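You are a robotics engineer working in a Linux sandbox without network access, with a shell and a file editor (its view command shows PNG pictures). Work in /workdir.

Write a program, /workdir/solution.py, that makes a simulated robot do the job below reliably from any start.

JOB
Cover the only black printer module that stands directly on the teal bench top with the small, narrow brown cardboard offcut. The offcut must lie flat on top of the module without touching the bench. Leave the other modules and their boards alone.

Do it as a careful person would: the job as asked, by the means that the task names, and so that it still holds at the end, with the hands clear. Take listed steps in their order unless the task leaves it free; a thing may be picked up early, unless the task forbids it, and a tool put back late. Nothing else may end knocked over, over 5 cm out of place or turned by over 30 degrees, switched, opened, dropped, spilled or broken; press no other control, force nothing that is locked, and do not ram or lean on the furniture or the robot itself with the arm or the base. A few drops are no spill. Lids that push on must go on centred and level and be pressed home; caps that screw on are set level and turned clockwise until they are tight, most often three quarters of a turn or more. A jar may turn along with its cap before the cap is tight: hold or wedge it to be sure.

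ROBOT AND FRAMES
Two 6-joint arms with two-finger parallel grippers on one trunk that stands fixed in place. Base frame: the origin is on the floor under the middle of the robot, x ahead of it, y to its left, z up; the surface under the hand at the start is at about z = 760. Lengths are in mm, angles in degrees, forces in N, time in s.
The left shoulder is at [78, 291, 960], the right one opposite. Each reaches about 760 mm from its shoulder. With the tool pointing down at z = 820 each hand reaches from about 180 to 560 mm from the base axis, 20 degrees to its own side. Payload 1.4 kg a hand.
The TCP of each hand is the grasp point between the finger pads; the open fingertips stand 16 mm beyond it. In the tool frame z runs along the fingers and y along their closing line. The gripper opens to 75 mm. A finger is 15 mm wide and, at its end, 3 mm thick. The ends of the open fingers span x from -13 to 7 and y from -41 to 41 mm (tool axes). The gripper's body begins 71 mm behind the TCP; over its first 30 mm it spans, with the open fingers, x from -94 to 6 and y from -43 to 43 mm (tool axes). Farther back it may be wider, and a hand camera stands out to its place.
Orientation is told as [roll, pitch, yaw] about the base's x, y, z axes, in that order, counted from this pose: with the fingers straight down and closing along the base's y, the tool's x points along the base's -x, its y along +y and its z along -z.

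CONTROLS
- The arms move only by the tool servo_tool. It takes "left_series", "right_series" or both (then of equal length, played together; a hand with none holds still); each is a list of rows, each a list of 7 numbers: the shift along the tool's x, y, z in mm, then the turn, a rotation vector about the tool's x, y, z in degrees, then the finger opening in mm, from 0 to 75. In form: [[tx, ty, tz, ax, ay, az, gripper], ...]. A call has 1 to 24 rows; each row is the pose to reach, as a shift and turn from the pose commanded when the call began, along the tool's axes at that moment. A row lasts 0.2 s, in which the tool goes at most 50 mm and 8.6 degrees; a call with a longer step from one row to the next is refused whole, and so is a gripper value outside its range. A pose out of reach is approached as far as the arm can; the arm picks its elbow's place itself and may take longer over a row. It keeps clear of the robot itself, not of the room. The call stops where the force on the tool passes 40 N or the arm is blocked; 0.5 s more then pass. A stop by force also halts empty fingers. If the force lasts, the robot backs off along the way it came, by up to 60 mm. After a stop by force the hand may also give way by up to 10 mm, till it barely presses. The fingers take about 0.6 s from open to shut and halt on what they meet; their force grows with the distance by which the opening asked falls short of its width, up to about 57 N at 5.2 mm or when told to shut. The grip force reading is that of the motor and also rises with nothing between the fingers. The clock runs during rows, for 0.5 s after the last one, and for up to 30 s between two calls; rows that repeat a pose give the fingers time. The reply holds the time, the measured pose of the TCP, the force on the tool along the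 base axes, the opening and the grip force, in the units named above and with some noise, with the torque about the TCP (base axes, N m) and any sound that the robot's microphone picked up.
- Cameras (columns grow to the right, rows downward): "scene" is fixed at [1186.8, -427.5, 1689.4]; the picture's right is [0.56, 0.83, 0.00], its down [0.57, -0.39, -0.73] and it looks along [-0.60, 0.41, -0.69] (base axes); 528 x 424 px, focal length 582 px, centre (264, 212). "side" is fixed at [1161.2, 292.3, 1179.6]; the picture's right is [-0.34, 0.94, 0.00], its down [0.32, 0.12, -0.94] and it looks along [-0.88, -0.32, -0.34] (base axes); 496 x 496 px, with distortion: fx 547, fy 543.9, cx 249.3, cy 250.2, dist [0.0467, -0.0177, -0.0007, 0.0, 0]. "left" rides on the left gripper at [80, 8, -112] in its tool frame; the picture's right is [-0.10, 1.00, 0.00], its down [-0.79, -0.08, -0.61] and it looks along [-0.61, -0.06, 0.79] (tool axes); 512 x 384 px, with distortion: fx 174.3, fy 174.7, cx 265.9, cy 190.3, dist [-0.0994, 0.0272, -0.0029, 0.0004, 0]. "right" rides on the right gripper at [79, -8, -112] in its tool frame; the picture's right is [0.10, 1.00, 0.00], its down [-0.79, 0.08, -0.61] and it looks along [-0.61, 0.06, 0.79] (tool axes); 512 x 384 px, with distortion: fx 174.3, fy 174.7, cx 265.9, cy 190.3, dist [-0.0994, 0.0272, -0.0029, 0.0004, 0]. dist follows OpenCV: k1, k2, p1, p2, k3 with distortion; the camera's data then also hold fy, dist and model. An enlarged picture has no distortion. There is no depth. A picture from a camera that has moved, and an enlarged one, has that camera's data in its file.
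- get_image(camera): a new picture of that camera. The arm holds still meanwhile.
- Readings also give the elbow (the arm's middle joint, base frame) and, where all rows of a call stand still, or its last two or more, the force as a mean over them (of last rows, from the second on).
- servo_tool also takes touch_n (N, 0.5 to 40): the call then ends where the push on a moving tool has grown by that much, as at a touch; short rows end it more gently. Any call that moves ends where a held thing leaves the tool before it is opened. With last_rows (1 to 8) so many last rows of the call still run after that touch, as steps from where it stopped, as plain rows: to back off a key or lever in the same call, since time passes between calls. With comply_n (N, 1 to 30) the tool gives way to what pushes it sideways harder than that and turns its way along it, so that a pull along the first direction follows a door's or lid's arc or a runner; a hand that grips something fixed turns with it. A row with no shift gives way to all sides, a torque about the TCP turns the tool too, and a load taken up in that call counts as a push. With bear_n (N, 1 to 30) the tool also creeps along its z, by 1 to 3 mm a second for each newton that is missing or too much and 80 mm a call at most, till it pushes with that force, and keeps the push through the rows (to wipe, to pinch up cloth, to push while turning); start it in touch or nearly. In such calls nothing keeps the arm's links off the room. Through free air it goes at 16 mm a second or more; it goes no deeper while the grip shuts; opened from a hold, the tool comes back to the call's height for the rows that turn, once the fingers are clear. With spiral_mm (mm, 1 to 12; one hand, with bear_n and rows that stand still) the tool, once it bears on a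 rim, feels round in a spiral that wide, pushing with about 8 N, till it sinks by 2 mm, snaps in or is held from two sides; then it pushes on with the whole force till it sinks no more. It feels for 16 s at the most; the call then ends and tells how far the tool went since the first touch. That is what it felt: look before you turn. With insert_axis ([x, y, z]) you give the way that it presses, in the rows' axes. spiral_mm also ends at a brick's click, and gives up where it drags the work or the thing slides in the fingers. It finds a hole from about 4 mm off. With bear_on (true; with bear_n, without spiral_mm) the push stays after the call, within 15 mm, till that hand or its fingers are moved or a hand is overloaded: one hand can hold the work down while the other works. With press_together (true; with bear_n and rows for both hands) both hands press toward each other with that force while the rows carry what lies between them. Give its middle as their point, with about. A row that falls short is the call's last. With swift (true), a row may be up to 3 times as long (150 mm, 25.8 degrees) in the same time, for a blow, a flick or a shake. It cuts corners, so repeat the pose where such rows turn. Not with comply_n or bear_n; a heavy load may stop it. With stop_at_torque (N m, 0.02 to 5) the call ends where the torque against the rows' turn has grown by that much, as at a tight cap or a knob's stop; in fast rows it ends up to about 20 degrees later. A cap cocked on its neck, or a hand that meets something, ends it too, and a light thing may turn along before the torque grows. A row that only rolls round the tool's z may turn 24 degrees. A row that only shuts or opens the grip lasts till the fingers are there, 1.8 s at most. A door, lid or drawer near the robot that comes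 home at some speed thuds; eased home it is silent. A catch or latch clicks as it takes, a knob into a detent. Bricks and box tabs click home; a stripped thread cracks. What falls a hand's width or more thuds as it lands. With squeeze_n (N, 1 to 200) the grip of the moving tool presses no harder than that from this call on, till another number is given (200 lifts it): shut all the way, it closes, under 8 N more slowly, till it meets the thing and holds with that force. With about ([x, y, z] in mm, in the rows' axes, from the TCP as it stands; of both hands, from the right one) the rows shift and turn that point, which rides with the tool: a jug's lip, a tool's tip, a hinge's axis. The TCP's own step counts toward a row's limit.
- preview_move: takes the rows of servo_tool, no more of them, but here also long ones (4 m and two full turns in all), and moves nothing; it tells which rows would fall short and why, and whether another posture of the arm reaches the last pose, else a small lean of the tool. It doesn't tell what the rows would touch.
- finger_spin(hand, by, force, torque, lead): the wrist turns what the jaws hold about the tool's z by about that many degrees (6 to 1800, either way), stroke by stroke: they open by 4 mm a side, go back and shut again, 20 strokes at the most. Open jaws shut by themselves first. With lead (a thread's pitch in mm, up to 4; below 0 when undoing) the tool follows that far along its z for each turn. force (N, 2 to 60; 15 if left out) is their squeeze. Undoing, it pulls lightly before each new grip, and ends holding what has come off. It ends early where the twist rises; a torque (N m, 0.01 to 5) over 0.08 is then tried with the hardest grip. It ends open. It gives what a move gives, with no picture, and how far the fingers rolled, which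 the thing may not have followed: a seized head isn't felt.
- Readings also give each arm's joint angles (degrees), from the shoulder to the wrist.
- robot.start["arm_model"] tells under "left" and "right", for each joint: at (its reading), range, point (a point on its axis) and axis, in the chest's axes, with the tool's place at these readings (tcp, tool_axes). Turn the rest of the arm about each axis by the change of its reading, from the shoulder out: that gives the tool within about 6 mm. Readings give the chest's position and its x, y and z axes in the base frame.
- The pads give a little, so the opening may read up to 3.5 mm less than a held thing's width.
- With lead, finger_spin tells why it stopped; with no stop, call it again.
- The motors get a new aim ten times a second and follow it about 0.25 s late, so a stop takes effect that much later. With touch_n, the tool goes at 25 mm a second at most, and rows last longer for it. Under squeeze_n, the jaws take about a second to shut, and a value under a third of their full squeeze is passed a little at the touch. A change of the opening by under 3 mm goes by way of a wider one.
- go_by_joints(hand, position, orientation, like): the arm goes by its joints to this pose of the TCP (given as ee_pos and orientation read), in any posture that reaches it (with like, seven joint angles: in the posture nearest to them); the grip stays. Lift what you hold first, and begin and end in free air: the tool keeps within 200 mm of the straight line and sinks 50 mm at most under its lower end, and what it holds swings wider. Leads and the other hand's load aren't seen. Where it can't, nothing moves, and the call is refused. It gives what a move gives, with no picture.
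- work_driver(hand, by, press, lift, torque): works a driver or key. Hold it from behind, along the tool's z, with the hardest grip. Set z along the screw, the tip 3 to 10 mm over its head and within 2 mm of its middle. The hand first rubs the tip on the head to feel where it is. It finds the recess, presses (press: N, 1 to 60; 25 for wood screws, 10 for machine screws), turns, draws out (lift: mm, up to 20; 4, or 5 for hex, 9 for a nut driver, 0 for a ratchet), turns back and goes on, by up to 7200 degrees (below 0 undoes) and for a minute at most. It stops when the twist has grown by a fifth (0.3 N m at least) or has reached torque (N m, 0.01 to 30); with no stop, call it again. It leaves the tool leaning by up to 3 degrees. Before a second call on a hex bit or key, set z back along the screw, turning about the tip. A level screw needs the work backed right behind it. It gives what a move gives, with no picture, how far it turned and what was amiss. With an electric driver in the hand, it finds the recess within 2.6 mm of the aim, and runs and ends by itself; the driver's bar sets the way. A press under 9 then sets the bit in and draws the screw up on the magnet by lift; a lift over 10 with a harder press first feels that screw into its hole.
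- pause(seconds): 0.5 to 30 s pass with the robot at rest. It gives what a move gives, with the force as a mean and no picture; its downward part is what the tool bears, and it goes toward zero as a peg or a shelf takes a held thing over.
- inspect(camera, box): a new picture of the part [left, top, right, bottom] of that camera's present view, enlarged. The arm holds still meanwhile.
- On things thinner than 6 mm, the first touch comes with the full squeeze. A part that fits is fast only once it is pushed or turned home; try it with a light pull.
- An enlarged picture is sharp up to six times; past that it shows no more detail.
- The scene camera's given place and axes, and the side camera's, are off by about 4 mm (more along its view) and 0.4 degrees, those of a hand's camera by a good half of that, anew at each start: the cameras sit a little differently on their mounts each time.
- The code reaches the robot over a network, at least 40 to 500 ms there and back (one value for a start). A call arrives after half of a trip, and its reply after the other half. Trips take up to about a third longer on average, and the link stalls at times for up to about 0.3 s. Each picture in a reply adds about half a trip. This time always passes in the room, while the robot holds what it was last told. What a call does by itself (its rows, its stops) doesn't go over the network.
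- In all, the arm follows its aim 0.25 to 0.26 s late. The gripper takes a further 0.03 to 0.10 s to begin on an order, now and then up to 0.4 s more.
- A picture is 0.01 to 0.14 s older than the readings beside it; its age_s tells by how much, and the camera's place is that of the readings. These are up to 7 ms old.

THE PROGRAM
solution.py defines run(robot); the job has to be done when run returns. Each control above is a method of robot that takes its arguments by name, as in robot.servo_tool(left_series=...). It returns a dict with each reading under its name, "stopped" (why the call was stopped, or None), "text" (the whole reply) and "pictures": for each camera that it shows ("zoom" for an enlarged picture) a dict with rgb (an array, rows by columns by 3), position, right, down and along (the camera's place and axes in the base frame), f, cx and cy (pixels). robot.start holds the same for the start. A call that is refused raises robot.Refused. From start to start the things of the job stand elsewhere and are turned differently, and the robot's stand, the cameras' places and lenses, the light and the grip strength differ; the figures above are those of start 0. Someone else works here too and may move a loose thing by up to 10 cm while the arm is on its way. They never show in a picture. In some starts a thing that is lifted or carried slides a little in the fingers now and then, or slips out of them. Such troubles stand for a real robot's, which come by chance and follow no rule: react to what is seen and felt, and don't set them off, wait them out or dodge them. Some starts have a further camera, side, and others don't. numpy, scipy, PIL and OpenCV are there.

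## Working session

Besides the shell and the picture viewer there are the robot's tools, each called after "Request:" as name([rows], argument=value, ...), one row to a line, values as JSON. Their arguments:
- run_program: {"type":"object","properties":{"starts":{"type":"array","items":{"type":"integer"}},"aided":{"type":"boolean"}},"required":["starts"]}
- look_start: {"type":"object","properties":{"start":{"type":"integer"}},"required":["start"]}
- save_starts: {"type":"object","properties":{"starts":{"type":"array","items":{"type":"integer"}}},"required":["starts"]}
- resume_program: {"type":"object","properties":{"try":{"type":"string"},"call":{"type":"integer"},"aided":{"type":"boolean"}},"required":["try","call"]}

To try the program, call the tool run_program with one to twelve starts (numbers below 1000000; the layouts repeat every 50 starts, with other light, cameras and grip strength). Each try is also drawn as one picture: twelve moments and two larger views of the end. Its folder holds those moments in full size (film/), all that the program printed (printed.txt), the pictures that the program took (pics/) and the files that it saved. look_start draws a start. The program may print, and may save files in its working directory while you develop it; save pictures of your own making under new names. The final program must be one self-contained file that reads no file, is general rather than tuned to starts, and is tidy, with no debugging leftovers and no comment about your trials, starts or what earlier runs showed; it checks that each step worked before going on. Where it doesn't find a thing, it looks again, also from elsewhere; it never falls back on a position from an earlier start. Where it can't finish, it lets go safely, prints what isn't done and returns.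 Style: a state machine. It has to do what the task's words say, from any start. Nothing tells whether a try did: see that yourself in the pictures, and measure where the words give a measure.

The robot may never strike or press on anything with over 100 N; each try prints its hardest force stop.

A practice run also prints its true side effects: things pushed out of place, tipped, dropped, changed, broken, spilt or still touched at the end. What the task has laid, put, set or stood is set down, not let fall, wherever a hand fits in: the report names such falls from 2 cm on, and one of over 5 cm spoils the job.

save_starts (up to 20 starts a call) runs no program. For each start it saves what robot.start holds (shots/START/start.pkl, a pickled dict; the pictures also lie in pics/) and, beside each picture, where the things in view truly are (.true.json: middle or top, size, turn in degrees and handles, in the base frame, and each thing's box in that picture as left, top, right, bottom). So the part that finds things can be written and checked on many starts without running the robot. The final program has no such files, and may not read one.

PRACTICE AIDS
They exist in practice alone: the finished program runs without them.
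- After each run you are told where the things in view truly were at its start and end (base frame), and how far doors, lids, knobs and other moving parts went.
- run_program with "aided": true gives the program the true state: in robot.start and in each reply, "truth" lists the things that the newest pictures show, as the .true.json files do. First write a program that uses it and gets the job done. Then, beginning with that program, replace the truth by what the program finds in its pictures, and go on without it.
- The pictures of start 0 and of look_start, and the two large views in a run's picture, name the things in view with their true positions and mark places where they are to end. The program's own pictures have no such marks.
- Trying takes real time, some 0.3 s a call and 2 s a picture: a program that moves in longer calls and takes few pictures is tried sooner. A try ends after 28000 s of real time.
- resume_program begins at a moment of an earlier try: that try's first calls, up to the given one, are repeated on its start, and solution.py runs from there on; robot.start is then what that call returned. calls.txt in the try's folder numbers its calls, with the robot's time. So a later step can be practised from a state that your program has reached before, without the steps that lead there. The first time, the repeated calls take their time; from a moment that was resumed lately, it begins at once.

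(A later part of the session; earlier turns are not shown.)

View /workdir/dev/m_039.png

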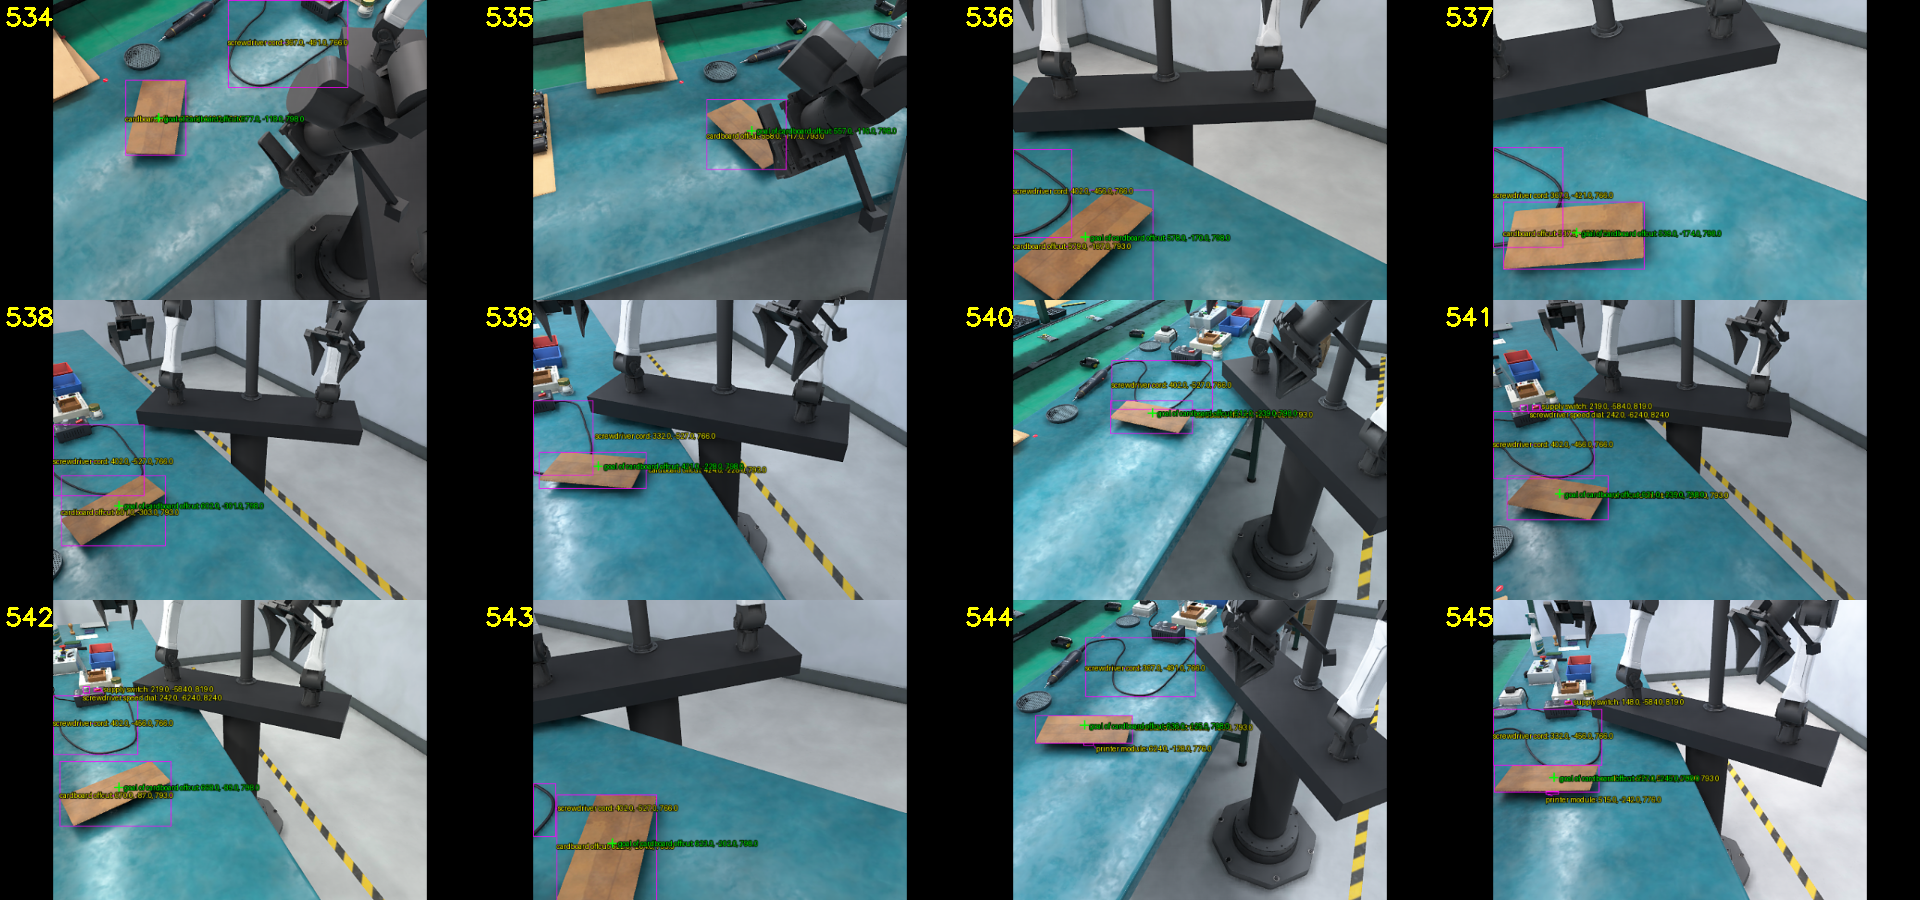

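View /workdir/dev/m_038.png

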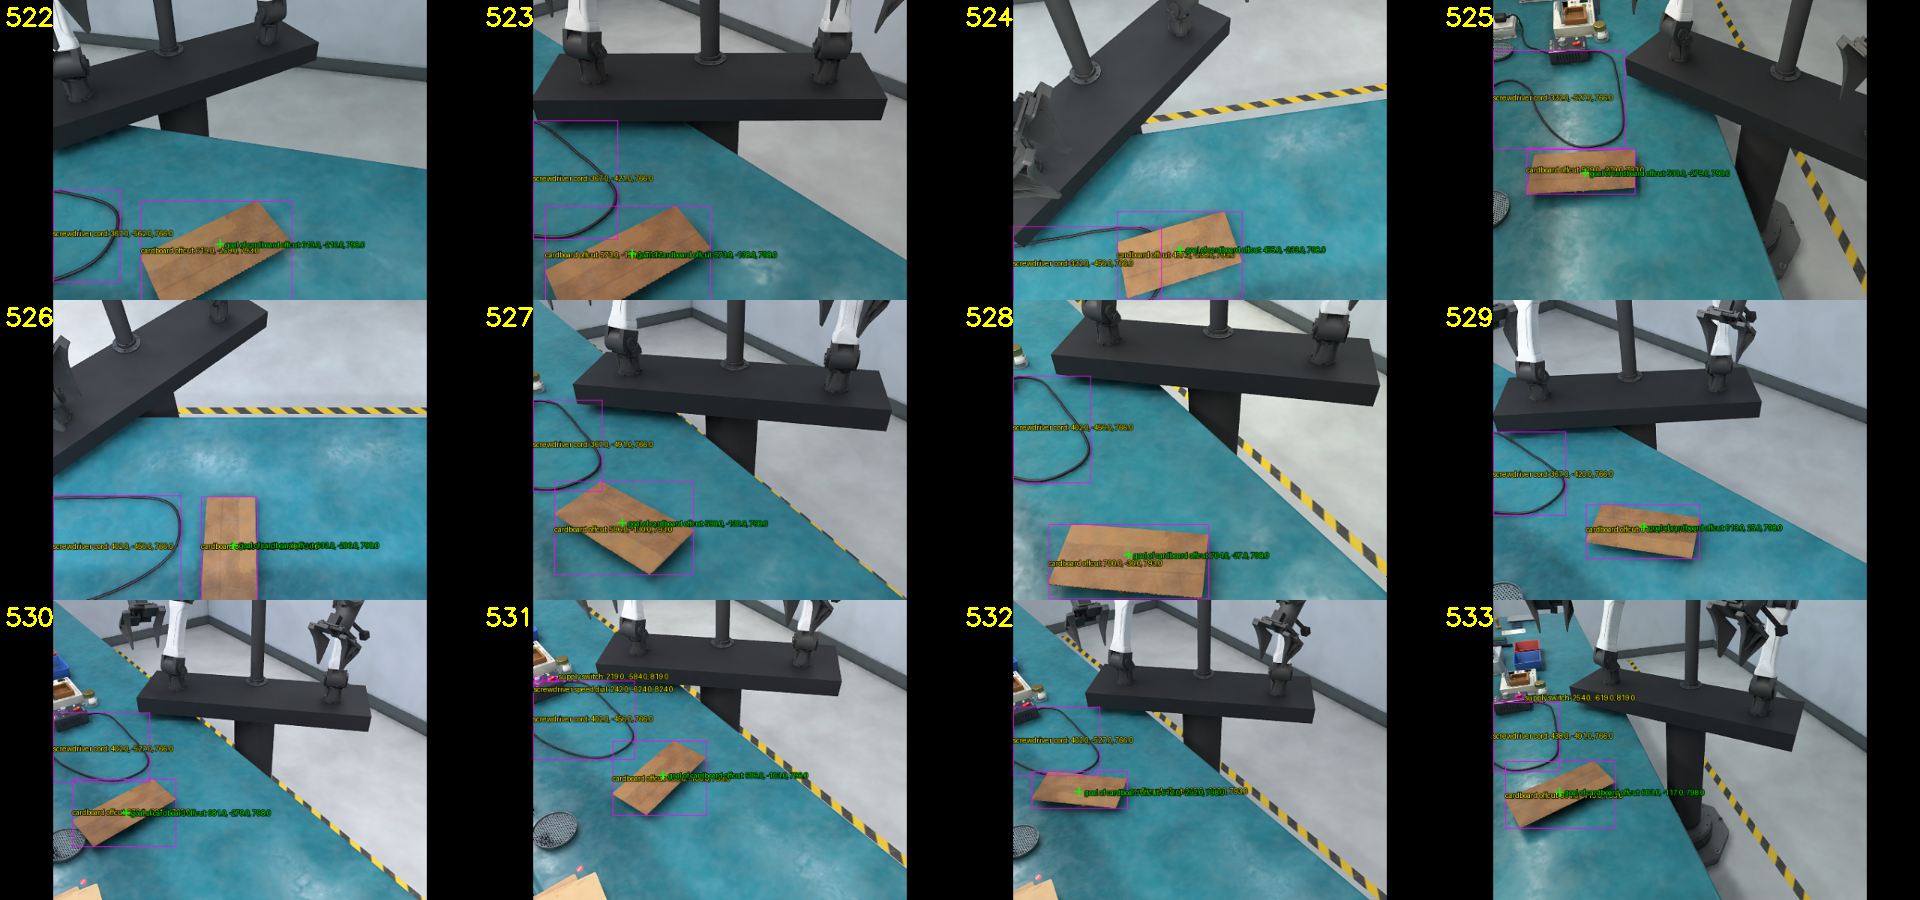

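View /workdir/dev/m_037.png

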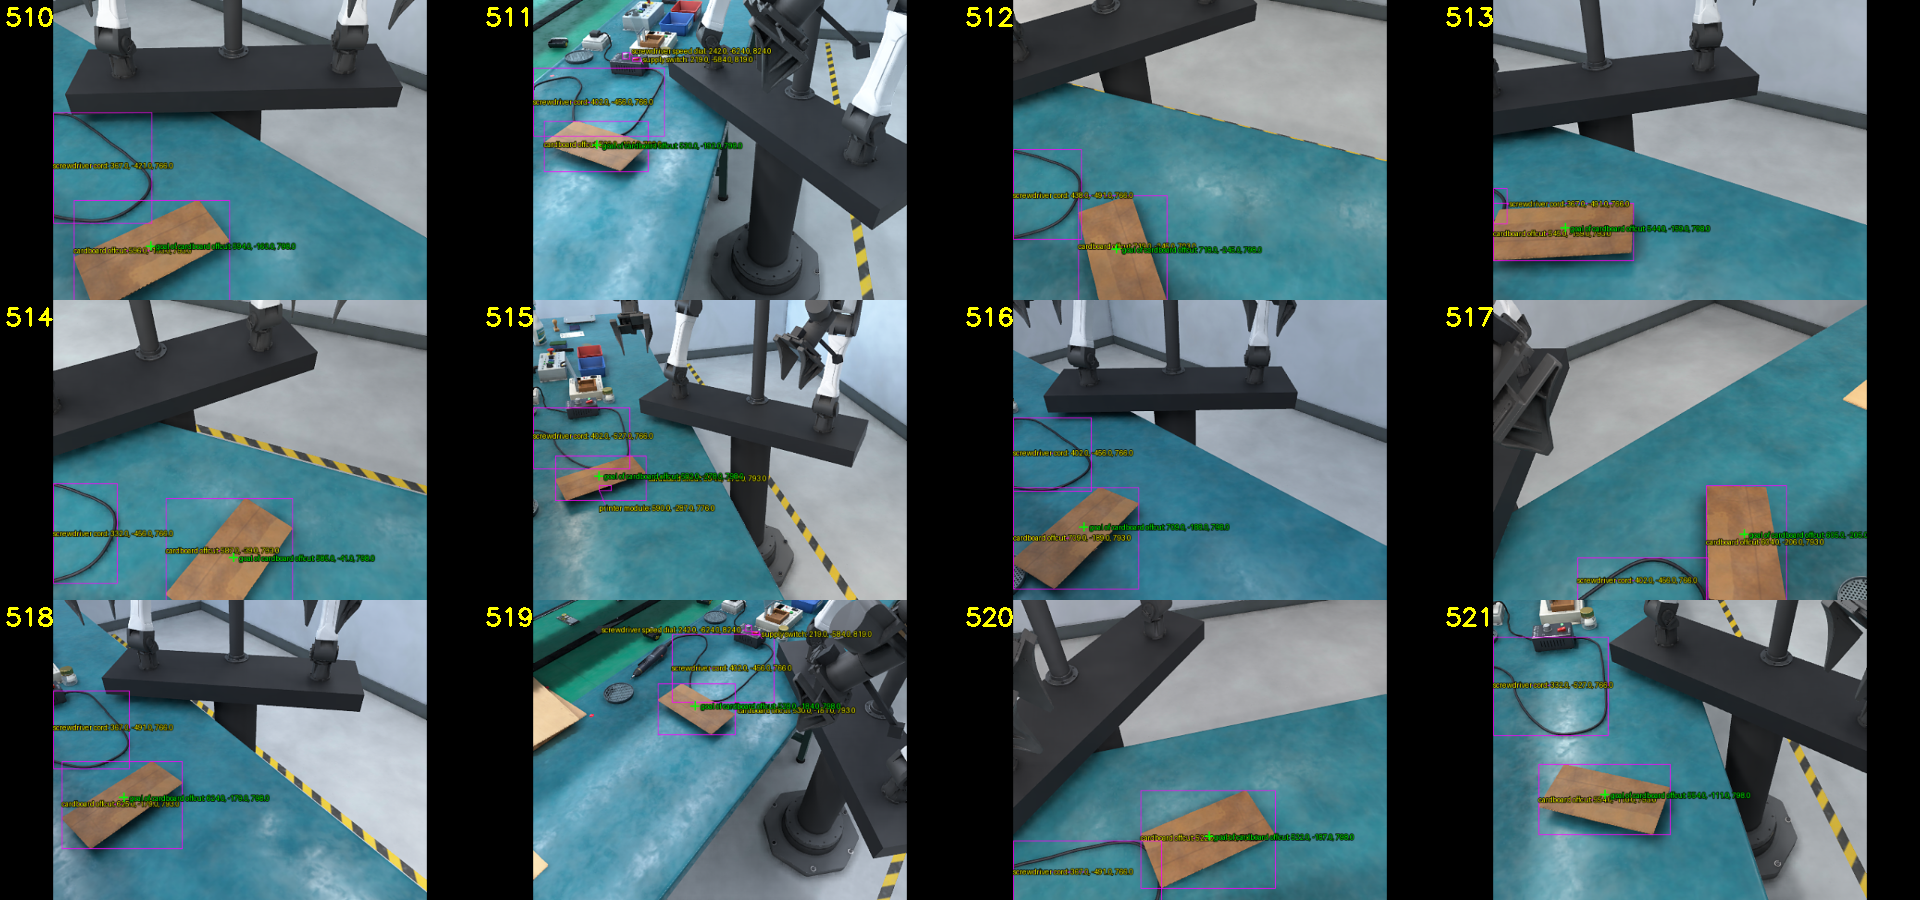

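```bash
cd /workdir && for d in runs/03[6-9]_* runs/040_*; do cmp -s $d/solution.py solution.py || echo "differs $d"; done; echo checked; sed -n 700,1080p solution.py
```

```text
checked

    def off_things(self, points):
        return np.maximum(self.gap(points), points[..., 2] - MODULE_TOP).min(axis=-1)


# ---------------------------------------------------------------- planning

PINCH_OPENING, HOVER = 64.0, 85.0
LAY_TILT, LAY_OPENING, LAY_HOVER, RETREAT = 6.0, 44.0, 35.0, 60.0


def end_grips():
    """The tool's poses, in the offcut's frame, for holding its +x end."""
    across, skew, roll = combinations([-42, -21, 0, 21, 42], np.arange(-60, 61, 15), [-90, 90])
    grips = Pose(np.column_stack([110 + 0 * across, across, 0 * across]), tool_axes(180 + skew, 0, roll))
    clear = placed(grips.inverse(), box_corners(CARD_HALF))[..., 2].min(axis=-1) > -50
    return grips[clear]


def squared(grip):
    """A tool pose in the offcut's frame, as it is once the shut pads lie flat on the offcut."""
    return Pose(at_height(grip.point, 0), tool_axes(heading_of(grip.axes[:, 2]), 0, 90 * np.sign(grip.axes[2, 1])))


def backed(tool, distance):
    """A tool pose drawn back level, against the way its fingers point."""
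    return tool.shifted(-distance * direction(heading_of(tool.axes[..., 2])))


def stand_offs(grips):
    """How far each grip must be drawn back for the open hand to come down past the offcut."""
    distances = np.arange(50, 111, 5)
    hands = placed(backed(grips[:, None], distances[:, None]), hand_points(PINCH_OPENING))
    return distances[np.argmax(card_gap(ORIGIN, hands).min(axis=-1) > 21, axis=1)]


def raised(tool, z):
    return Pose(at_height(tool.point, max(tool.point[2], z)), tool.axes)


def lay_options(hand, grips, site):
    """For each grip, the best tilted pose of the offcut on the module, and how good it is."""
    headings = heading_of(site.module - SHOULDER[hand]) + np.arange(-100, 101, 5)
    grip = grips[:, None]
    axes = turn("z", headings) @ turn("y", LAY_TILT) @ turn("z", -heading_of(grip.axes[..., 2]))
    rest = MODULE_TOP + CARD_HALF[2] + MODULE_HALF[0] * np.tan(np.radians(LAY_TILT))
    cards = Pose(np.broadcast_to(at_height(site.module, rest), axes.shape[:-1]), axes)
    tools = cards @ grip
    away = backed(tools, RETREAT)
    merit = np.min([ease(hand, tools), ease(hand, tools.shifted(LAY_HOVER * UP)), ease(hand, away)]
                   + [(site.off_things(placed(tool, body_points(LAY_OPENING))) - 3) / 15 for tool in (tools, away)], 0)
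    merit = np.minimum(merit, 1) - 0.002 * np.abs(posture_of(hand, tools)[..., 4])
    best = np.arange(len(merit)), merit.argmax(axis=1)
    return cards[best], merit[best]


def outward(card, edge):
    """The same offcut with its +x end toward the bench's edge."""
    return Pose(card.point, card.axes @ turn("z", 180 * (card.axes[..., 0] @ direction(edge.heading) > 0)))


def pinch_options(hand, cards, site):
    """For each pose of the offcut, the best pinch, the pose before it, and how good they are."""
    grips = end_grips()
    index, pitch = combinations(np.arange(len(grips.point)), [0, 4, 8, 12])
    level = outward(cards, site.edge)[:, None] @ grips[index]
    heading = heading_of(level.axes[..., 2])
    tools = Pose(level.point + 3 * UP, turn("z", heading) @ turn("y", pitch) @ turn("z", -heading) @ level.axes)
    ready = backed(tools, stand_offs(grips)[index, None])
    room = site.off_bench(placed(tools, hand_points(PINCH_OPENING)))
    merit = np.min([ease(hand, tools), ease(hand, ready), ease(hand, ready.shifted(HOVER * UP)), (room - 10) / 16,
                    np.broadcast_to(lay_options(hand, grips, site)[1][index] + 0.15, room.shape)], 0)
    merit = np.minimum(merit, 1) - 0.02 * pitch - 0.001 * np.abs(grips.inverse().point[index, 0])
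    best = np.arange(len(merit)), merit.argmax(axis=1)
    return tools[best], ready[best], merit[best]


# ----------------------------------------------------------------- pushing

STRIDE, STRIDES, START_GAP = 10.0, 30, 26.0
GYRATION, FRICTION_ANGLE = 105.0, 8.0
FINGER_STYLES = np.column_stack(combinations([0, 15, 30, 42], [0, 10, 20, 30], [-40, 0, 40]))
CONTACT_COST = {"left": 40.0, "right": 140.0}
LENGTH_COST, HOPELESS = 0.2, 1000.0


def pushing_tools(hand, tips, ways, styles):
    """Tool poses with the shut fingertips at these places, and what each costs.

    A style is the hand's lean toward the shoulder, its lean along the push, and how far
    the fingers' straight side is turned from facing the offcut. The cost is endless where
    the arm cannot reach, or where the tip would dig in or ride up on the offcut.
    """
    radial = heading_of(tips - SHOULDER[hand])
    lean = styles[..., 1:2] * ways - styles[..., 0:1] * direction(radial)
    roll = np.clip(wrap(heading_of(ways) + 180 - radial) + styles[..., 2], -95, 95)
    toward = heading_of(lean)
    axes = turn("z", toward) @ turn("y", flat_length(lean)) @ turn("z", -toward) @ tool_axes(radial + roll, 90, 0)
    tools = Pose(tips - axes @ TIP, axes)
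    fingers = finger_points(0)
    flanks = placed(tools, fingers[fingers[:, 2] < -20]) - tips[..., None, :]
    overhang = (dot(flanks, ways[..., None, :]) / flanks[..., 2]).max(axis=-1)
    trail = -dot(axes[..., 2], ways)
    askew = np.abs(wrap(heading_of(ways) + 180 - radial - roll))
    room = np.minimum(ease(hand, tools), ease(hand, tools.shifted(HOVER * UP)))
    height = placed(tools, body_points(0))[..., 2].min(axis=-1) - BENCH_Z
    works = (room > 0.3) & (trail > 0.03) & (overhang < 1.5) & (askew < 75) & (height > 22)
    cost = (20 * np.maximum(1 - room, 0) + 80 * np.maximum(0.25 - trail, 0) + 20 * np.maximum(overhang - 0.7, 0)
            + 0.1 * styles[..., 0] + 0.1 * askew)
    return tools, np.where(works, cost, np.inf)


class Pushes:
    """Straight pushes on the offcut's rim, in its own frame, and how it follows them.

    The bench's friction is taken as an ellipsoid of forces and torques; the fingertip
    slides along the rim wherever sticking would take more friction than it has.
    """

    def __init__(self, contacts, normals, skews):
        index, skew = combinations(np.arange(len(contacts)), skews)
        self.normals = np.asarray(normals)[index]
        self.ways = direction(self.normals + skew)
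        self.lengths = STRIDE * np.arange(STRIDES + 1)
        self.tips = np.asarray(contacts)[index, None] + self.lengths[:, None] * self.ways[:, None]
        points, yaws = np.zeros(self.tips.shape), np.zeros(self.tips.shape[:2])
        for k in range(STRIDES):
            swing = np.cross(UP, self.tips[:, k] - points[:, k]) / GYRATION
            normal = self.normals + yaws[:, k]
            sticking = self.ways - swing * (dot(swing, self.ways) / (1 + dot(swing, swing)))[:, None]
            force = direction(normal + np.clip(wrap(heading_of(sticking) - normal), -FRICTION_ANGLE, FRICTION_ANGLE))
            spin = dot(swing, force)
            give = np.maximum(dot(force + swing * spin[:, None], direction(normal)), 0.3)
            step = STRIDE * dot(self.ways, direction(normal)) / give
            points[:, k + 1] = points[:, k] + step[:, None] * force
            yaws[:, k + 1] = yaws[:, k] + np.degrees(step * spin / GYRATION)
        self.cards = Pose(points, turn("z", yaws))
        side = direction(self.normals + 90)[:, None]
        to_corner = np.abs(side) @ CARD_HALF - np.abs(dot(self.cards.to_local(self.tips), side))
        on_rim = (to_corner >= np.minimum(to_corner[:, :1], 16)) & (np.abs(skew[:, None] - yaws) < 45)
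        self.on_rim = np.logical_and.accumulate(on_rim, axis=1)

    @classmethod
    def all_round(cls):
        rim = [([x, side * CARD_HALF[1], 0], -90 * side) for side in (-1, 1) for x in np.linspace(-104, 104, 9)]
        rim += [([side * CARD_HALF[0], y, 0], 90 + 90 * side) for side in (-1, 1) for y in np.linspace(-40, 40, 5)]
        return cls(*zip(*rim), [-30, -15, 0, 15, 30])


@dataclass
class Push:
    """A chosen push; `normal` is the pushed side's inward heading in the offcut's frame."""
    hand: str
    style: np.ndarray
    normal: float
    contact: np.ndarray
    way: np.ndarray
    length: float
    cost: float
    fresh: bool


def pinch_cost(merit):
    cost = 120 * np.maximum(0.7 - merit, 0) + 400 * np.maximum(0.35 - merit, 0)
    return np.where(merit > -0.3, cost, HOPELESS)


class PushPlanner:
    """Chooses pushes that bring the offcut to a place where the left hand can pinch it.

    What is left to do from each pose of the offcut is tabled by value iteration, over a grid
    of its yaw and its place along and inside the bench's edge. The table is blurred at each
    round, so that plans keep away from poses where a small error would be fatal.
    No push begins where an earlier one did, so that one that had no effect is not repeated.
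    """
    CELL, YAW_STEP, PAD, ROUNDS = 15.0, 7.5, 26, 7

    def __init__(self, site, earlier_contacts):
        self.site, self.earlier_contacts, self.pushes = site, earlier_contacts, Pushes.all_round()
        alongs = site.edge.along(SHOULDER["left"]) + self.CELL * np.arange(-20, 44)
        self.places = site.edge.place(alongs[:, None], self.CELL * np.arange(38))
        self.yaws = np.arange(0, 180, self.YAW_STEP)
        pinching = np.array([self.pinch_costs(yaw) for yaw in self.yaws])
        danger = np.float32([site.danger(lying(self.places, yaw)) for yaw in self.yaws])
        effort = self.efforts()
        moves = [self.moves(yaw, danger, effort) for yaw in self.yaws]
        self.left_to_do = self.expected(pinching)
        for _ in range(self.ROUNDS):
            pushing = [(cost + self.seen_from_cells(self.left_to_do, ends.yaw, ends.point, HOPELESS)).min(axis=0)
                       for ends, cost in moves]
            self.left_to_do = self.expected(np.minimum(pinching, pushing))

    def pinch_costs(self, yaw):
        costs = np.full(self.places.shape[:2], HOPELESS)
        radius = flat_length(self.places - SHOULDER["left"])
        inside = self.site.edge.inside(self.places)
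        near = (inside > 10) & (inside < 100) & (radius > 380)
        merit = pinch_options("left", lying(self.places[near], np.full(near.sum(), yaw)), self.site)[-1]
        costs[near] = pinch_cost(merit) + 0.1 * np.maximum(radius[near] - 580, 0)
        return costs

    def expected(self, costs):
        blurred = gaussian_filter(np.minimum(costs, HOPELESS), 0.5, mode=("wrap", "nearest", "nearest"))
        return np.float32(blurred + 3 * np.maximum(60 - self.site.edge.inside(self.places), 0))

    def efforts(self):
        """For each heading and cell: the cost of the best hand and style for pushing there."""
        headings, radii = np.arange(0, 360, self.YAW_STEP), np.arange(0, 1000, 20)
        efforts = []
        for hand, shoulder in SHOULDER.items():
            tips = at_height(shoulder + radii[:, None, None, None] * direction(0), BENCH_Z)
            table = pushing_tools(hand, tips, direction(headings)[:, None], FINGER_STYLES)[1].min(axis=-1)
            offset = self.places - shoulder
            row = np.minimum(np.searchsorted(radii, flat_length(offset)), len(radii) - 1)
            column = np.round((headings[:, None, None] - heading_of(offset)) / self.YAW_STEP).astype(int)
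            efforts.append(table[row, column % len(headings)] + CONTACT_COST[hand])
        return np.float32(np.where(self.site.tip_fits(self.places), np.min(efforts, axis=0), np.inf))

    def seen_from_cells(self, table, angles, shifts, beyond):
        """For each angle and shift: that layer of a table, as read that far from every cell."""
        padded = np.pad(table, [(0, 0), (self.PAD, self.PAD), (self.PAD, self.PAD)], constant_values=beyond)
        layer, row, column = np.round(self.cell_of(angles, self.places[0, 0] + shifts)).astype(int)
        windows = sliding_window_view(padded, table.shape[1:], axis=(1, 2))
        return windows[layer % len(table), row + self.PAD, column + self.PAD]

    def cell_of(self, angles, points):
        edge = self.site.edge
        return np.array(np.broadcast_arrays(angles / self.YAW_STEP, edge.along(points - self.places[0, 0]) / self.CELL,
                                            edge.inside(points) / self.CELL))

    def moves(self, yaw, danger, effort):
        """Pushes on an offcut of this yaw: where it ends, and what that costs from every cell."""
        pushes, card = self.pushes, Pose(np.zeros(3), turn("z", yaw))
        some = np.s_[::2, [0, 2, 4, 7, 10, 14, 18, 23, 29]]
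        cards, ways = card @ pushes.cards[some], card.to_base(pushes.ways[some[0], None])
        lengths = pushes.lengths[some[1]]
        tips = card.to_base(pushes.tips[some]) - START_GAP * ways * (lengths == 0)[:, None]
        valid = pushes.on_rim[some] & (lengths > 0)
        danger = self.seen_from_cells(danger, cards.yaw, cards.point * valid[..., None], np.inf)
        effort = self.seen_from_cells(effort, heading_of(ways), tips, np.inf)
        effort[danger > danger[:, :1] + 2] = np.inf
        cost = np.maximum.accumulate(effort, axis=1) + np.float32(LENGTH_COST * lengths)[:, None, None]
        return cards[valid], np.uint16(np.minimum(cost[valid], HOPELESS))

    def cost_left(self, cards):
        table = np.concatenate([self.left_to_do, self.left_to_do[:1]])
        return map_coordinates(table, self.cell_of(cards.yaw % 180, cards.point), order=1, cval=HOPELESS)

    def best_of(self, card, pushes, hand, styles, fresh):
        """The best of these pushes for one hand, as a list that is empty if none will do."""
        cards, ways = card @ pushes.cards, rotate(card.axes, pushes.ways)
        contacts = at_height(card.to_base(pushes.tips), BENCH_Z)
        tips = contacts - fresh * START_GAP * ways[:, None] * (pushes.lengths == 0)[:, None]
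        danger = self.site.danger(cards)
        allowed = pushes.on_rim & (danger <= danger[:, :1] + 0.5) & self.site.tip_fits(tips)
        if fresh:
            for contact in self.earlier_contacts:
                allowed &= flat_length(contacts[:, :1] - contact) > 12
        allowed = np.logical_and.accumulate(allowed, axis=1)
        effort = np.full(allowed.shape + (len(styles),), np.inf)
        for index in np.nonzero(allowed[:, 1])[0]:
            tools, cost = pushing_tools(hand, tips[index, allowed[index], None], ways[index], styles)
            clear = self.site.off_things(placed(tools, hand_points(0))) > 10
            effort[index, allowed[index]] = np.maximum.accumulate(np.where(clear, cost, np.inf))
        total = effort.min(axis=-1) + LENGTH_COST * pushes.lengths + fresh * CONTACT_COST[hand] + self.cost_left(cards)
        total[:, :1 + fresh] = np.inf
        index, stride = np.unravel_index(total.argmin(), total.shape)
        if total[index, stride] > 0.9 * HOPELESS:
            return []
        return [Push(hand, styles[effort[index, stride].argmin()], pushes.normals[index], contacts[index, 0],
                     ways[index], pushes.lengths[stride], total[index, stride], fresh)]

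    def start(self, card):
        """The best push of each hand from a new contact."""
        return [push for hand in SHOULDER for push in self.best_of(card, self.pushes, hand, FINGER_STYLES, True)]

    def go_on(self, card, tip, push):
        """The best way to carry on from where the fingertip is, if it is still at the rim."""
        inward, side = direction(push.normal), direction(push.normal + 90)
        local = at_height(card.to_local(tip), 0)
        gap = -local @ inward - np.abs(inward) @ CARD_HALF
        if not -18 < gap < 45 or abs(local @ side) > np.abs(side) @ CARD_HALF - 10:
            return []
        last = wrap(heading_of(push.way) - card.yaw - push.normal)
        pushes = Pushes([local + gap * inward], [push.normal], last + np.arange(-30, 31, 5))
        return self.best_of(card, pushes, push.hand, push.style[None], False)


# -------------------------------------------------------------------- arms

class Arm:
    """One arm: its commanded pose, its read pose, and the error its camera found in that."""
    DOWN = np.diag([-1.0, 1.0, -1.0])

    def __init__(self, robot, hand):
        self.robot, self.hand = robot, hand
        self.read(robot.start)
        self.command = self.reading
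        self.opening = 75.0
        self.error = ORIGIN

    def read(self, reply):
        turned = Rotation.from_euler("xyz", reply[self.hand + "_orientation"], degrees=True)
        self.reading = Pose(np.array(reply[self.hand + "_ee_pos"], float), turned.as_matrix() @ self.DOWN)
        self.gap = reply[self.hand + "_opening"]

    @property
    def tool(self):
        return self.reading @ self.error

    @property
    def tip_lag(self):
        return self.reading.to_base(TIP) - self.command.to_base(TIP)

    @property
    def gripping(self):
        """Whether something keeps the shut fingers apart."""
        return self.opening == 0 and self.gap > 0.6

    def travel(self, target):
        """Go to a pose through free air, well above the bench."""
        angles = Rotation.from_matrix(target.axes @ self.DOWN).as_euler("xyz", degrees=True)
        like = np.insert(joints_of(self.hand, target), 2, 0)
        self.error = ORIGIN
        try:
            self.read(self.robot.go_by_joints(hand=self.hand, position=target.point.tolist(),
                                              orientation=angles.tolist(), like=like.tolist()))
            self.command = target
        except self.robot.Refused:
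            self.move(target)
        return np.linalg.norm(self.reading.point - target.point) < 40

    def path_to(self, target, shares=np.linspace(0, 1, 21)):
        """The poses at these shares of an even change of posture."""
        first, last = posture_of(self.hand, self.command), posture_of(self.hand, target)
        return tool_in(self.hand, first + shares[:, None] * (last - first))

    def move(self, target, opening=None, step=20.0, rest=0):
        """Servo to a pose; False if the arm was stopped or fell well short."""
        path = self.path_to(target)
        way = np.linalg.norm(np.diff(path.point, axis=0), axis=1).max() / step
        swing = np.linalg.norm(to_vector(np.swapaxes(path.axes[:-1], 1, 2) @ path.axes[1:]), axis=1).max() / (step / 5)
        opening = self.opening if opening is None else opening
        count = max(1, int(np.ceil(20 * max(way, swing))), int(abs(opening - self.opening) / step))
        shares = np.minimum(np.arange(1, count + rest + 1) / count, 1)
        path, openings = self.path_to(target, shares), self.opening + shares * (opening - self.opening)
        for part in np.array_split(np.arange(len(shares)), -(-len(shares) // 24)):
            steps = self.command.inverse() @ path[part]
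            rows = np.column_stack([steps.point, to_vector(steps.axes), np.clip(openings[part], 0, 75)])
            reply = self.robot.servo_tool(**{self.hand + "_series": rows.tolist()})
            self.read(reply)
            self.opening = round(openings[part[-1]], 2)
            self.command = path[part[-1]]
            if reply["stopped"] or "out of reach" in reply["text"]:
                self.command = self.reading
                return not reply["stopped"] and np.linalg.norm(target.point - self.reading.point) < 15
        return True

    def steer(self, target, tolerance=3.0, step=12.0):
        """Bring the tool itself, which trails its command, to a pose; False if it won't get there."""
        for _ in range(6):
            change = difference(target, self.tool)
            if np.linalg.norm(change[:3]) < tolerance and np.linalg.norm(change[3:]) < tolerance / 2:
                break
            if not self.move(self.command.nudged(change), step=step):
                return False
        return np.linalg.norm(target.point - self.tool.point) < 3 * tolerance

    def rise(self, height):
        return self.command.point[2] >= height or self.move(raised(self.command, height))

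    def shut(self):
        self.move(self.command, opening=0, step=6)
        self.move(self.command, opening=0, rest=3)

    def feel_down(self, z):
        """Lower the fingertip until it stays behind its command, on a surface near that height."""
        free_lag = self.tip_lag[2]
        depth = self.tool.to_base(TIP)[2] - z + 10
        for _ in range(5):
            if not self.move(self.command.shifted(-depth * UP), step=6):
```

```bash
cd /workdir && sed -n 1080,1446p solution.py
```

```text
            if not self.move(self.command.shifted(-depth * UP), step=6):
                return False
            depth = 10 - (self.tip_lag[2] - free_lag)
            if depth < 3:
                return True
        return False


# --------------------------------------------------------------------- job

def lookout(place, heading, pitch):
    """The tool pose that puts a hand's camera at a place."""
    axes = tool_axes(heading, pitch, 0)
    return Pose(np.array(place, float) - axes @ HAND_CAMERA, axes)


LOOKOUTS = [{"left": lookout([230, 330, 1170], -35, 52), "right": lookout([200, -385, 1150], 36, 45)},
            {"left": lookout([240, 260, 1190], -15, 50), "right": lookout([230, -240, 1160], 40, 50)},
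            {"left": lookout([260, 420, 1120], -20, 50), "right": lookout([200, -390, 1160], 15, 56)}]
BENCH_MIDDLE = np.array([560.0, 0.0, BENCH_Z + CARD_HALF[2]])
TRAVEL_Z, CARRY_Z, CARRY_HOVER, PRESS_LAG = BENCH_Z + 150, MODULE_TOP + 30, 65.0, 14.0
ON_BENCH = np.array([15, 15, 0.1, 0.02, 0.02, 8])
OFF_BENCH = np.array([15, 15, 12, 5, 5, 6])
AS_SEEN = np.array([1, 1, 0.1, 0.02, 0.02, 0.3])


def lies_flat(card, z):
    return card.tilt < 3.5 and abs(card.point[2] - CARD_HALF[2] - z) < 12


class Job:
    """The state machine: each state is a method that returns the next state's name."""
    VISITS = {"survey": 10, "plan": 140, "touch_down": 24, "push": 110, "pinch": 8,
              "carry": 8, "lay": 6, "put_back": 4, "verify": 6}

    def __init__(self, robot):
        self.eyes = Eyes(robot)
        self.arms = {hand: Arm(robot, hand) for hand in SHOULDER}
        self.posts = dict.fromkeys(SHOULDER)  # the number of the lookout at which each idle hand stands
        self.site = self.planner = None
        self.card, self.spread = None, ON_BENCH  # the offcut as last seen; how it may differ next
        self.stroke, self.touching = None, False  # the push under way
        self.contacts = []  # where pushes have begun
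        self.pinch_poses = None  # the tool before and at the pinch
        self.goal = None  # the offcut, still held, as it meets the module
        self.hold = None  # the held offcut in the tool's frame
        self.picked = self.lifted = None  # the commands before and after lifting it

    def run(self):
        state, visits = "survey", dict.fromkeys(self.VISITS, 0)
        while state != "done":
            visits[state] += 1
            if visits[state] > self.VISITS[state]:
                raise Failure(f"the step '{state}' keeps going wrong")
            state = getattr(self, state)()

    def withdraw(self):
        """Leave the offcut resting somewhere, with both hands clear of it."""
        self.lift_finger()
        if self.hold is not None:
            self.put_back()
        for arm in self.arms.values():
            arm.rise(TRAVEL_Z)

    # Looking

    @property
    def watchers(self):
        return self.eyes.fixed + [hand for hand, post in self.posts.items() if post is not None]

    @property
    def aligned_watchers(self):
        return [name for name in self.watchers if self.eyes.cameras[name].aligned]

    def station(self, hand, post):
        """Park a hand, open, where its camera overlooks the bench."""
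        if self.posts[hand] != post:
            arm = self.take(hand)
            arm.rise(TRAVEL_Z)
            arm.travel(LOOKOUTS[post][hand])
            arm.move(arm.command, opening=75)
            self.eyes.hand_moved(hand, post)
            self.posts[hand] = post

    def take(self, hand):
        """Put a hand to work: its camera no longer watches."""
        self.posts[hand] = None
        return self.arms[hand]

    def look_for_card(self, guess, half=160):
        """Measure the offcut near a guess, failing that anywhere round it; False if unseen."""
        card = self.eyes.card(self.watchers, guess, self.spread)
        return self.note_card(card or self.search_round(guess.point, half))

    def search_round(self, centre, half):
        """Try each camera's best guess, those of aligned cameras and whole views first."""
        found = [(self.eyes.cameras[name].aligned, *search_card(self.eyes.glance(name), centre, half))
                 for name in self.watchers]
        for _, _, guess in sorted(found, key=lambda item: item[:2], reverse=True):
            card = guess and self.eyes.card(self.watchers, guess, self.spread)
            if card:
                return card
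        return None

    def note_card(self, card):
        if card and self.hold is None and lies_flat(card, BENCH_Z):
            card, self.spread = lying(card.point, card.yaw), ON_BENCH
        self.card = card
        return card is not None

    def card_stayed(self):
        """Look at the resting offcut again; False if it is no longer where it was."""
        before = self.card
        return (self.look_for_card(before) and flat_length(self.card.point - before.point) < 10
                and abs(wrap(self.card.yaw - before.yaw, 180)) < 5)

    def measure_hold(self):
        """Note how the offcut lies in the left hand; False if it is not seen there."""
        tool = self.arms["left"].tool
        if not self.look_for_card(tool @ self.hold):
            return False
        held = abs(self.card.to_local(tool.point)[2]) < 25 and card_gap(self.card, tool.point) < 20
        if held:
            self.hold = tool.inverse() @ self.card
        return held

    def card_held(self):
        """Measure the offcut in the hand, from other lookouts if need be."""
        for post in (self.posts["right"], *reversed(range(len(LOOKOUTS)))):
            self.station("right", post)
            if self.measure_hold():
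                return True
            if not self.arms["left"].gripping:
                break
        return False

    def card_covers(self):
        """Whether the offcut lies flat at the module's height and all round over it."""
        return (lies_flat(self.card, MODULE_TOP)
                and card_gap(self.card, self.site.module) < 5 - MODULE_RADIUS)

    def find_module(self):
        """The module's middle, or None; once seen, it is looked for only near that place."""
        centre, half = (self.site.module, 130) if self.site else (BENCH_MIDDLE, 450)
        views = [self.eyes.glance(name) for name in self.aligned_watchers if name != "side"]
        for guess in module_candidates(views, centre, half)[:6]:
            module = self.eyes.module(self.watchers, guess)
            if module is not None:
                return module
        return None

    def module_gone(self):
        """Whether a camera shows bare bench where the module stood."""
        module = self.site.module
        views = [self.eyes.zoom(name, module, 90) for name in self.aligned_watchers]
        core = level_grid(module, 0, 15, 5, module[2])
        return any(view.sample(view.bench, core).mean() > 0.7 for view in views if view)

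    def find_edge(self):
        for name in ("right", "scene", "side"):
            if name in self.aligned_watchers:
                view = self.eyes.zoom(name, self.card.point, 280)
                edge = view and fit_edge(view, self.card.point)
                if edge:
                    return edge
        return None

    def find_site(self):
        """Measure the module, the bench's edge and the other things; None if one is missing."""
        module = self.find_module()
        if self.site:
            module, edge = self.site.module if module is None else module, self.site.edge
        else:
            edge = self.find_edge()
        if module is None or edge is None:
            return None
        views = [self.eyes.glance(name) for name in self.aligned_watchers]
        return Site(edge, Clutter(views, self.card, module, edge), module)

    def register(self, arm):
        """Find where the tool truly is from its camera's view of the offcut."""
        self.eyes.hand_moved(arm.hand)
        view = self.eyes.glance(arm.hand)
        if self.eyes.card([arm.hand], self.card, AS_SEEN):
            arm.error = arm.reading.inverse() @ view.pose @ view.told.inverse() @ arm.reading

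    # Moving

    def approach(self, hand, tool, opening):
        """Bring a hand to a pose above its work, the other hand watching."""
        for other in SHOULDER:
            if other != hand and self.posts[other] is None:
                self.station(other, 0)
        arm = self.take(hand)
        arm.rise(TRAVEL_Z)
        return arm.travel(raised(tool, TRAVEL_Z)) and arm.move(tool, opening=opening)

    def lift_finger(self):
        """Ease the fingertip off the bench and back from the offcut, then raise it."""
        if self.touching:
            arm = self.arms[self.stroke.hand]
            arm.move(arm.command.shifted(arm.tip_lag), step=10)
            arm.move(arm.command.shifted(45 * UP - 20 * self.stroke.way), step=10)
            arm.rise(TRAVEL_Z)
            self.touching = False

    def bring(self, target):
        """Move the hand that holds the offcut, raised so that the offcut passes above all things."""
        arm = self.arms["left"]
        corners = placed(arm.path_to(target) @ arm.error @ self.hold, box_corners(CARD_HALF))
        lift = CARRY_Z - corners[..., 2].min()
        detour = [pose.shifted(lift * UP) for pose in (arm.command, target) if lift > 0]
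        return all(arm.move(pose, step=14) for pose in (*detour, target))

    def let_go(self):
        """Open the left hand and draw it level off the offcut's end, then up."""
        arm = self.arms["left"]
        arm.move(arm.command, opening=max(arm.opening, LAY_OPENING), step=4, rest=3)
        self.hold = None
        arm.move(backed(arm.command, RETREAT), step=8)
        arm.rise(TRAVEL_Z)

    # States

    def survey(self):
        """Find the offcut, the module and the bench's edge, from other lookouts if need be."""
        self.lift_finger()
        for post in range(len(LOOKOUTS)):
            for hand in SHOULDER:
                self.station(hand, post)
            site = self.note_card(self.search_round(BENCH_MIDDLE, 450)) and self.find_site()
            if site:
                self.site, self.planner = site, PushPlanner(site, self.contacts)
                return "verify" if self.card_covers() else "plan"
        raise Failure("the offcut, the module or the bench's edge was not found")

    def plan(self):
        """Choose between pinching the offcut where it lies and pushing it on."""
        if self.card is None:
            return "survey"
        card = lying(self.card.point, self.card.yaw)
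        tools, readies, (merit,) = pinch_options("left", card[None], self.site)
        self.pinch_poses, cost, strokes = (readies[0], tools[0]), pinch_cost(merit), []
        if self.touching:
            tip = self.arms[self.stroke.hand].tool.to_base(TIP)
            strokes += self.planner.go_on(card, tip, self.stroke)
        if cost > CONTACT_COST["left"] and not (strokes and strokes[0].cost < self.stroke.cost - 5):
            strokes += self.planner.start(card)
        stroke = min((stroke for stroke in strokes if stroke.cost < cost), key=lambda stroke: stroke.cost, default=None)
        if stroke is None or stroke.fresh:
            self.lift_finger()
        if stroke is None:
            return "pinch" if cost < HOPELESS else "survey"
        self.stroke = stroke
        return "touch_down" if stroke.fresh else "push"

    def touch_down(self):
        """Set the shut fingertips on the bench beside the offcut."""
        stroke, arm = self.stroke, self.arms[self.stroke.hand]
        self.contacts.append(stroke.contact)
        tip = stroke.contact - START_GAP * stroke.way
        tool = pushing_tools(stroke.hand, tip, stroke.way, stroke.style)[0]
        if not self.approach(stroke.hand, tool.shifted(55 * UP), 0):
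            return "survey"
        self.register(arm)
        if not self.card_stayed():
            return "plan"
        arm.move(arm.command.shifted(tip + 25 * UP - arm.tool.to_base(TIP)), step=12)
        arm.move(arm.command.shifted(at_height(tip - arm.tool.to_base(TIP), 0)), step=12)
        self.touching = True
        if arm.feel_down(BENCH_Z) and self.card_stayed():
            return "push"
        self.lift_finger()
        return "plan"

    def push(self):
        """Slide the fingertip a short way and see where the offcut went."""
        stroke, arm = self.stroke, self.arms[self.stroke.hand]
        length = min(stroke.length, 45)
        gap = max(card_gap(self.card, arm.tool.to_base(TIP)) - 6, 0) + 10 * stroke.fresh
        tip = at_height(arm.command.to_base(TIP) + (length + gap) * stroke.way,
                        arm.reading.to_base(TIP)[2] - PRESS_LAG)
        moved = arm.move(pushing_tools(stroke.hand, tip, stroke.way, stroke.style)[0], step=8)
        self.look_for_card(self.card.shifted(0.6 * length * stroke.way))
        if not moved:
            self.lift_finger()
        return "plan"

    def pinch(self):
        """Slide the open fingers over the overhanging end, shut them and lift."""
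        arm, (ready, tool) = self.arms["left"], self.pinch_poses
        if not self.approach("left", ready.shifted(HOVER * UP), PINCH_OPENING):
            return "survey"
        self.register(arm)
        if not self.card_stayed():
            return "plan"
        if not (arm.steer(ready, 4) and self.card_stayed() and arm.steer(tool)):
            self.let_go()
            return "survey"
        self.hold, self.spread = squared(self.card.inverse() @ tool).inverse(), OFF_BENCH
        self.picked = arm.command
        arm.shut()
        droop = max(0, -2 * CARD_HALF[0] * tool.axes[2, 2])
        arm.move(arm.command.shifted((75 + droop) * UP), step=10)
        self.lifted = arm.command
        return "carry" if self.measure_hold() or arm.gripping else "put_back"

    def carry(self):
        """Take the offcut to a hover over the module; the hand sags anew there, so aim twice."""
        module = self.find_module()
        if module is not None:
            self.site.module = module
        for _ in range(2):
            grip = (self.arms["left"].error @ self.hold).inverse()
            self.goal = lay_options("left", grip[None], self.site)[0][0]
            arrived = self.bring(self.goal.shifted(CARRY_HOVER * UP) @ grip)
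            if not self.card_held():
                return "put_back"
        if arrived and not self.module_gone():
            return "lay"
        self.bring(self.lifted)
        return "carry"

    def lay(self):
        """Lower the offcut onto the module under the cameras' eyes and let it go."""
        arm = self.arms["left"]
        for height, tolerance in ((LAY_HOVER, 8), (12, 4), (0, 4)):
            for tries_left in range(6, -1, -1):
                change = difference(self.goal.shifted(height * UP), self.card) * [1, 1, 1, 1, 1, 0]
                miss = max(np.linalg.norm(change[:3]) / tolerance, np.linalg.norm(change[3:]) / 2)
                if miss < 1 or not tries_left:
                    break
                arm.move(self.card.nudged(change) @ self.card.inverse() @ arm.command, step=6)
                if not self.card_held():
                    return "put_back"
            if miss > 4:
                arm.rise(MODULE_TOP + CARRY_HOVER)
                return "carry"
        self.let_go()
        return "verify"

    def put_back(self):
        """Free the left hand; an offcut that it may still hold goes back where it was taken."""
        arm = self.arms["left"]
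        if arm.gripping:
            self.bring(self.lifted)
            arm.move(self.picked, step=8)
        self.let_go()
        return "survey"

    def verify(self):
        """With the hand away, check that the offcut lies flat and centred on the module."""
        self.station("left", 0)
        rest = Pose(at_height(self.site.module, MODULE_TOP + CARD_HALF[2]), turn("z", self.card.yaw))
        seen = self.look_for_card(rest)
        return "done" if seen and self.card_covers() else "survey"


def run(robot):
    job = Job(robot)
    try:
        job.run()
        print("The offcut lies flat on the module.")
    except (Failure, robot.Refused) as trouble:
        print(f"Not done: the offcut does not cover the module ({trouble}).")
        with suppress(robot.Refused):
            job.withdraw()
```

View /workdir/runs/039_start535/film.png

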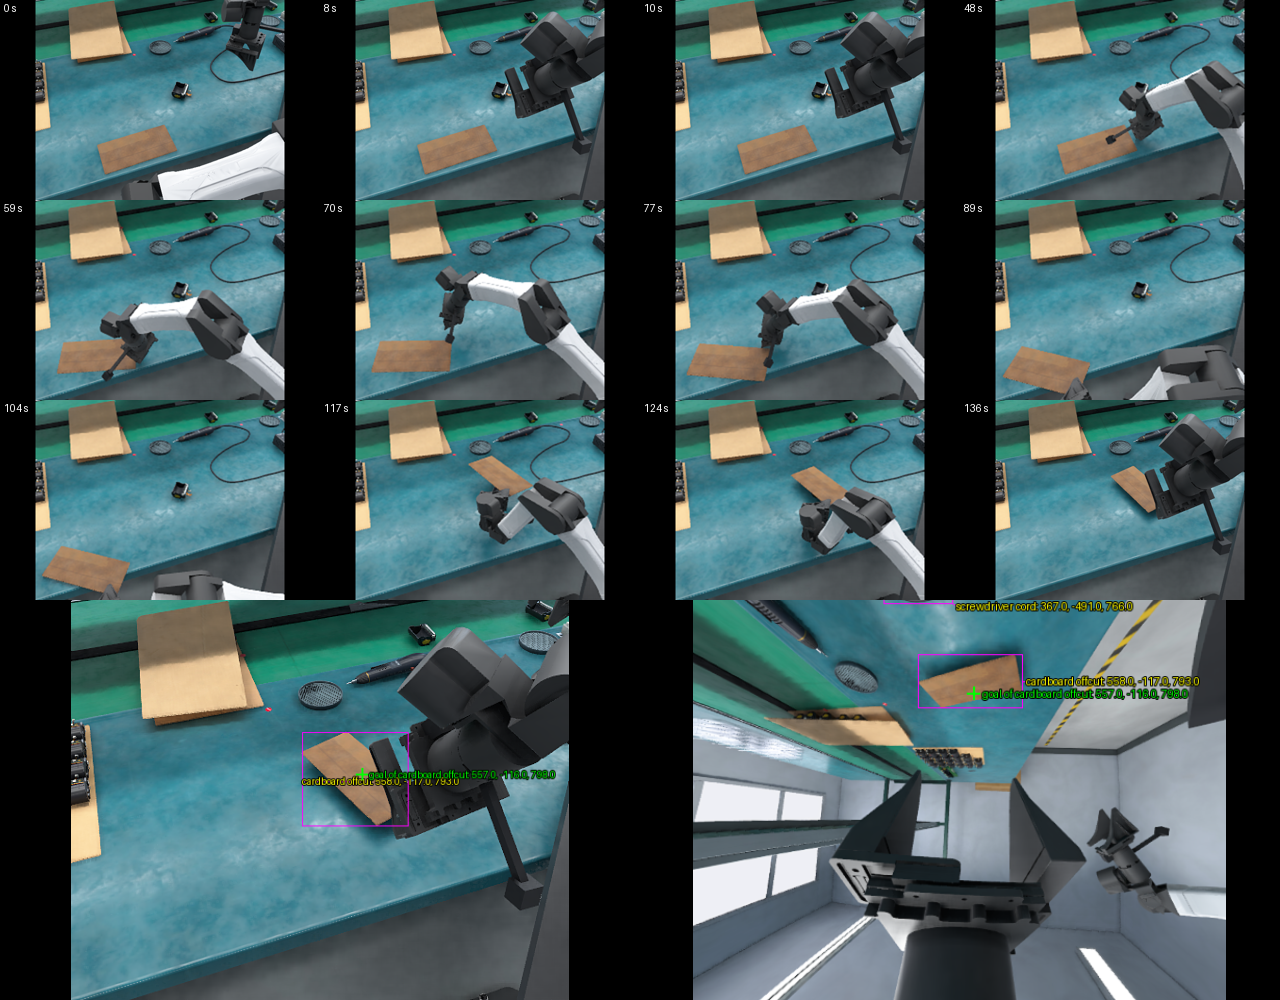

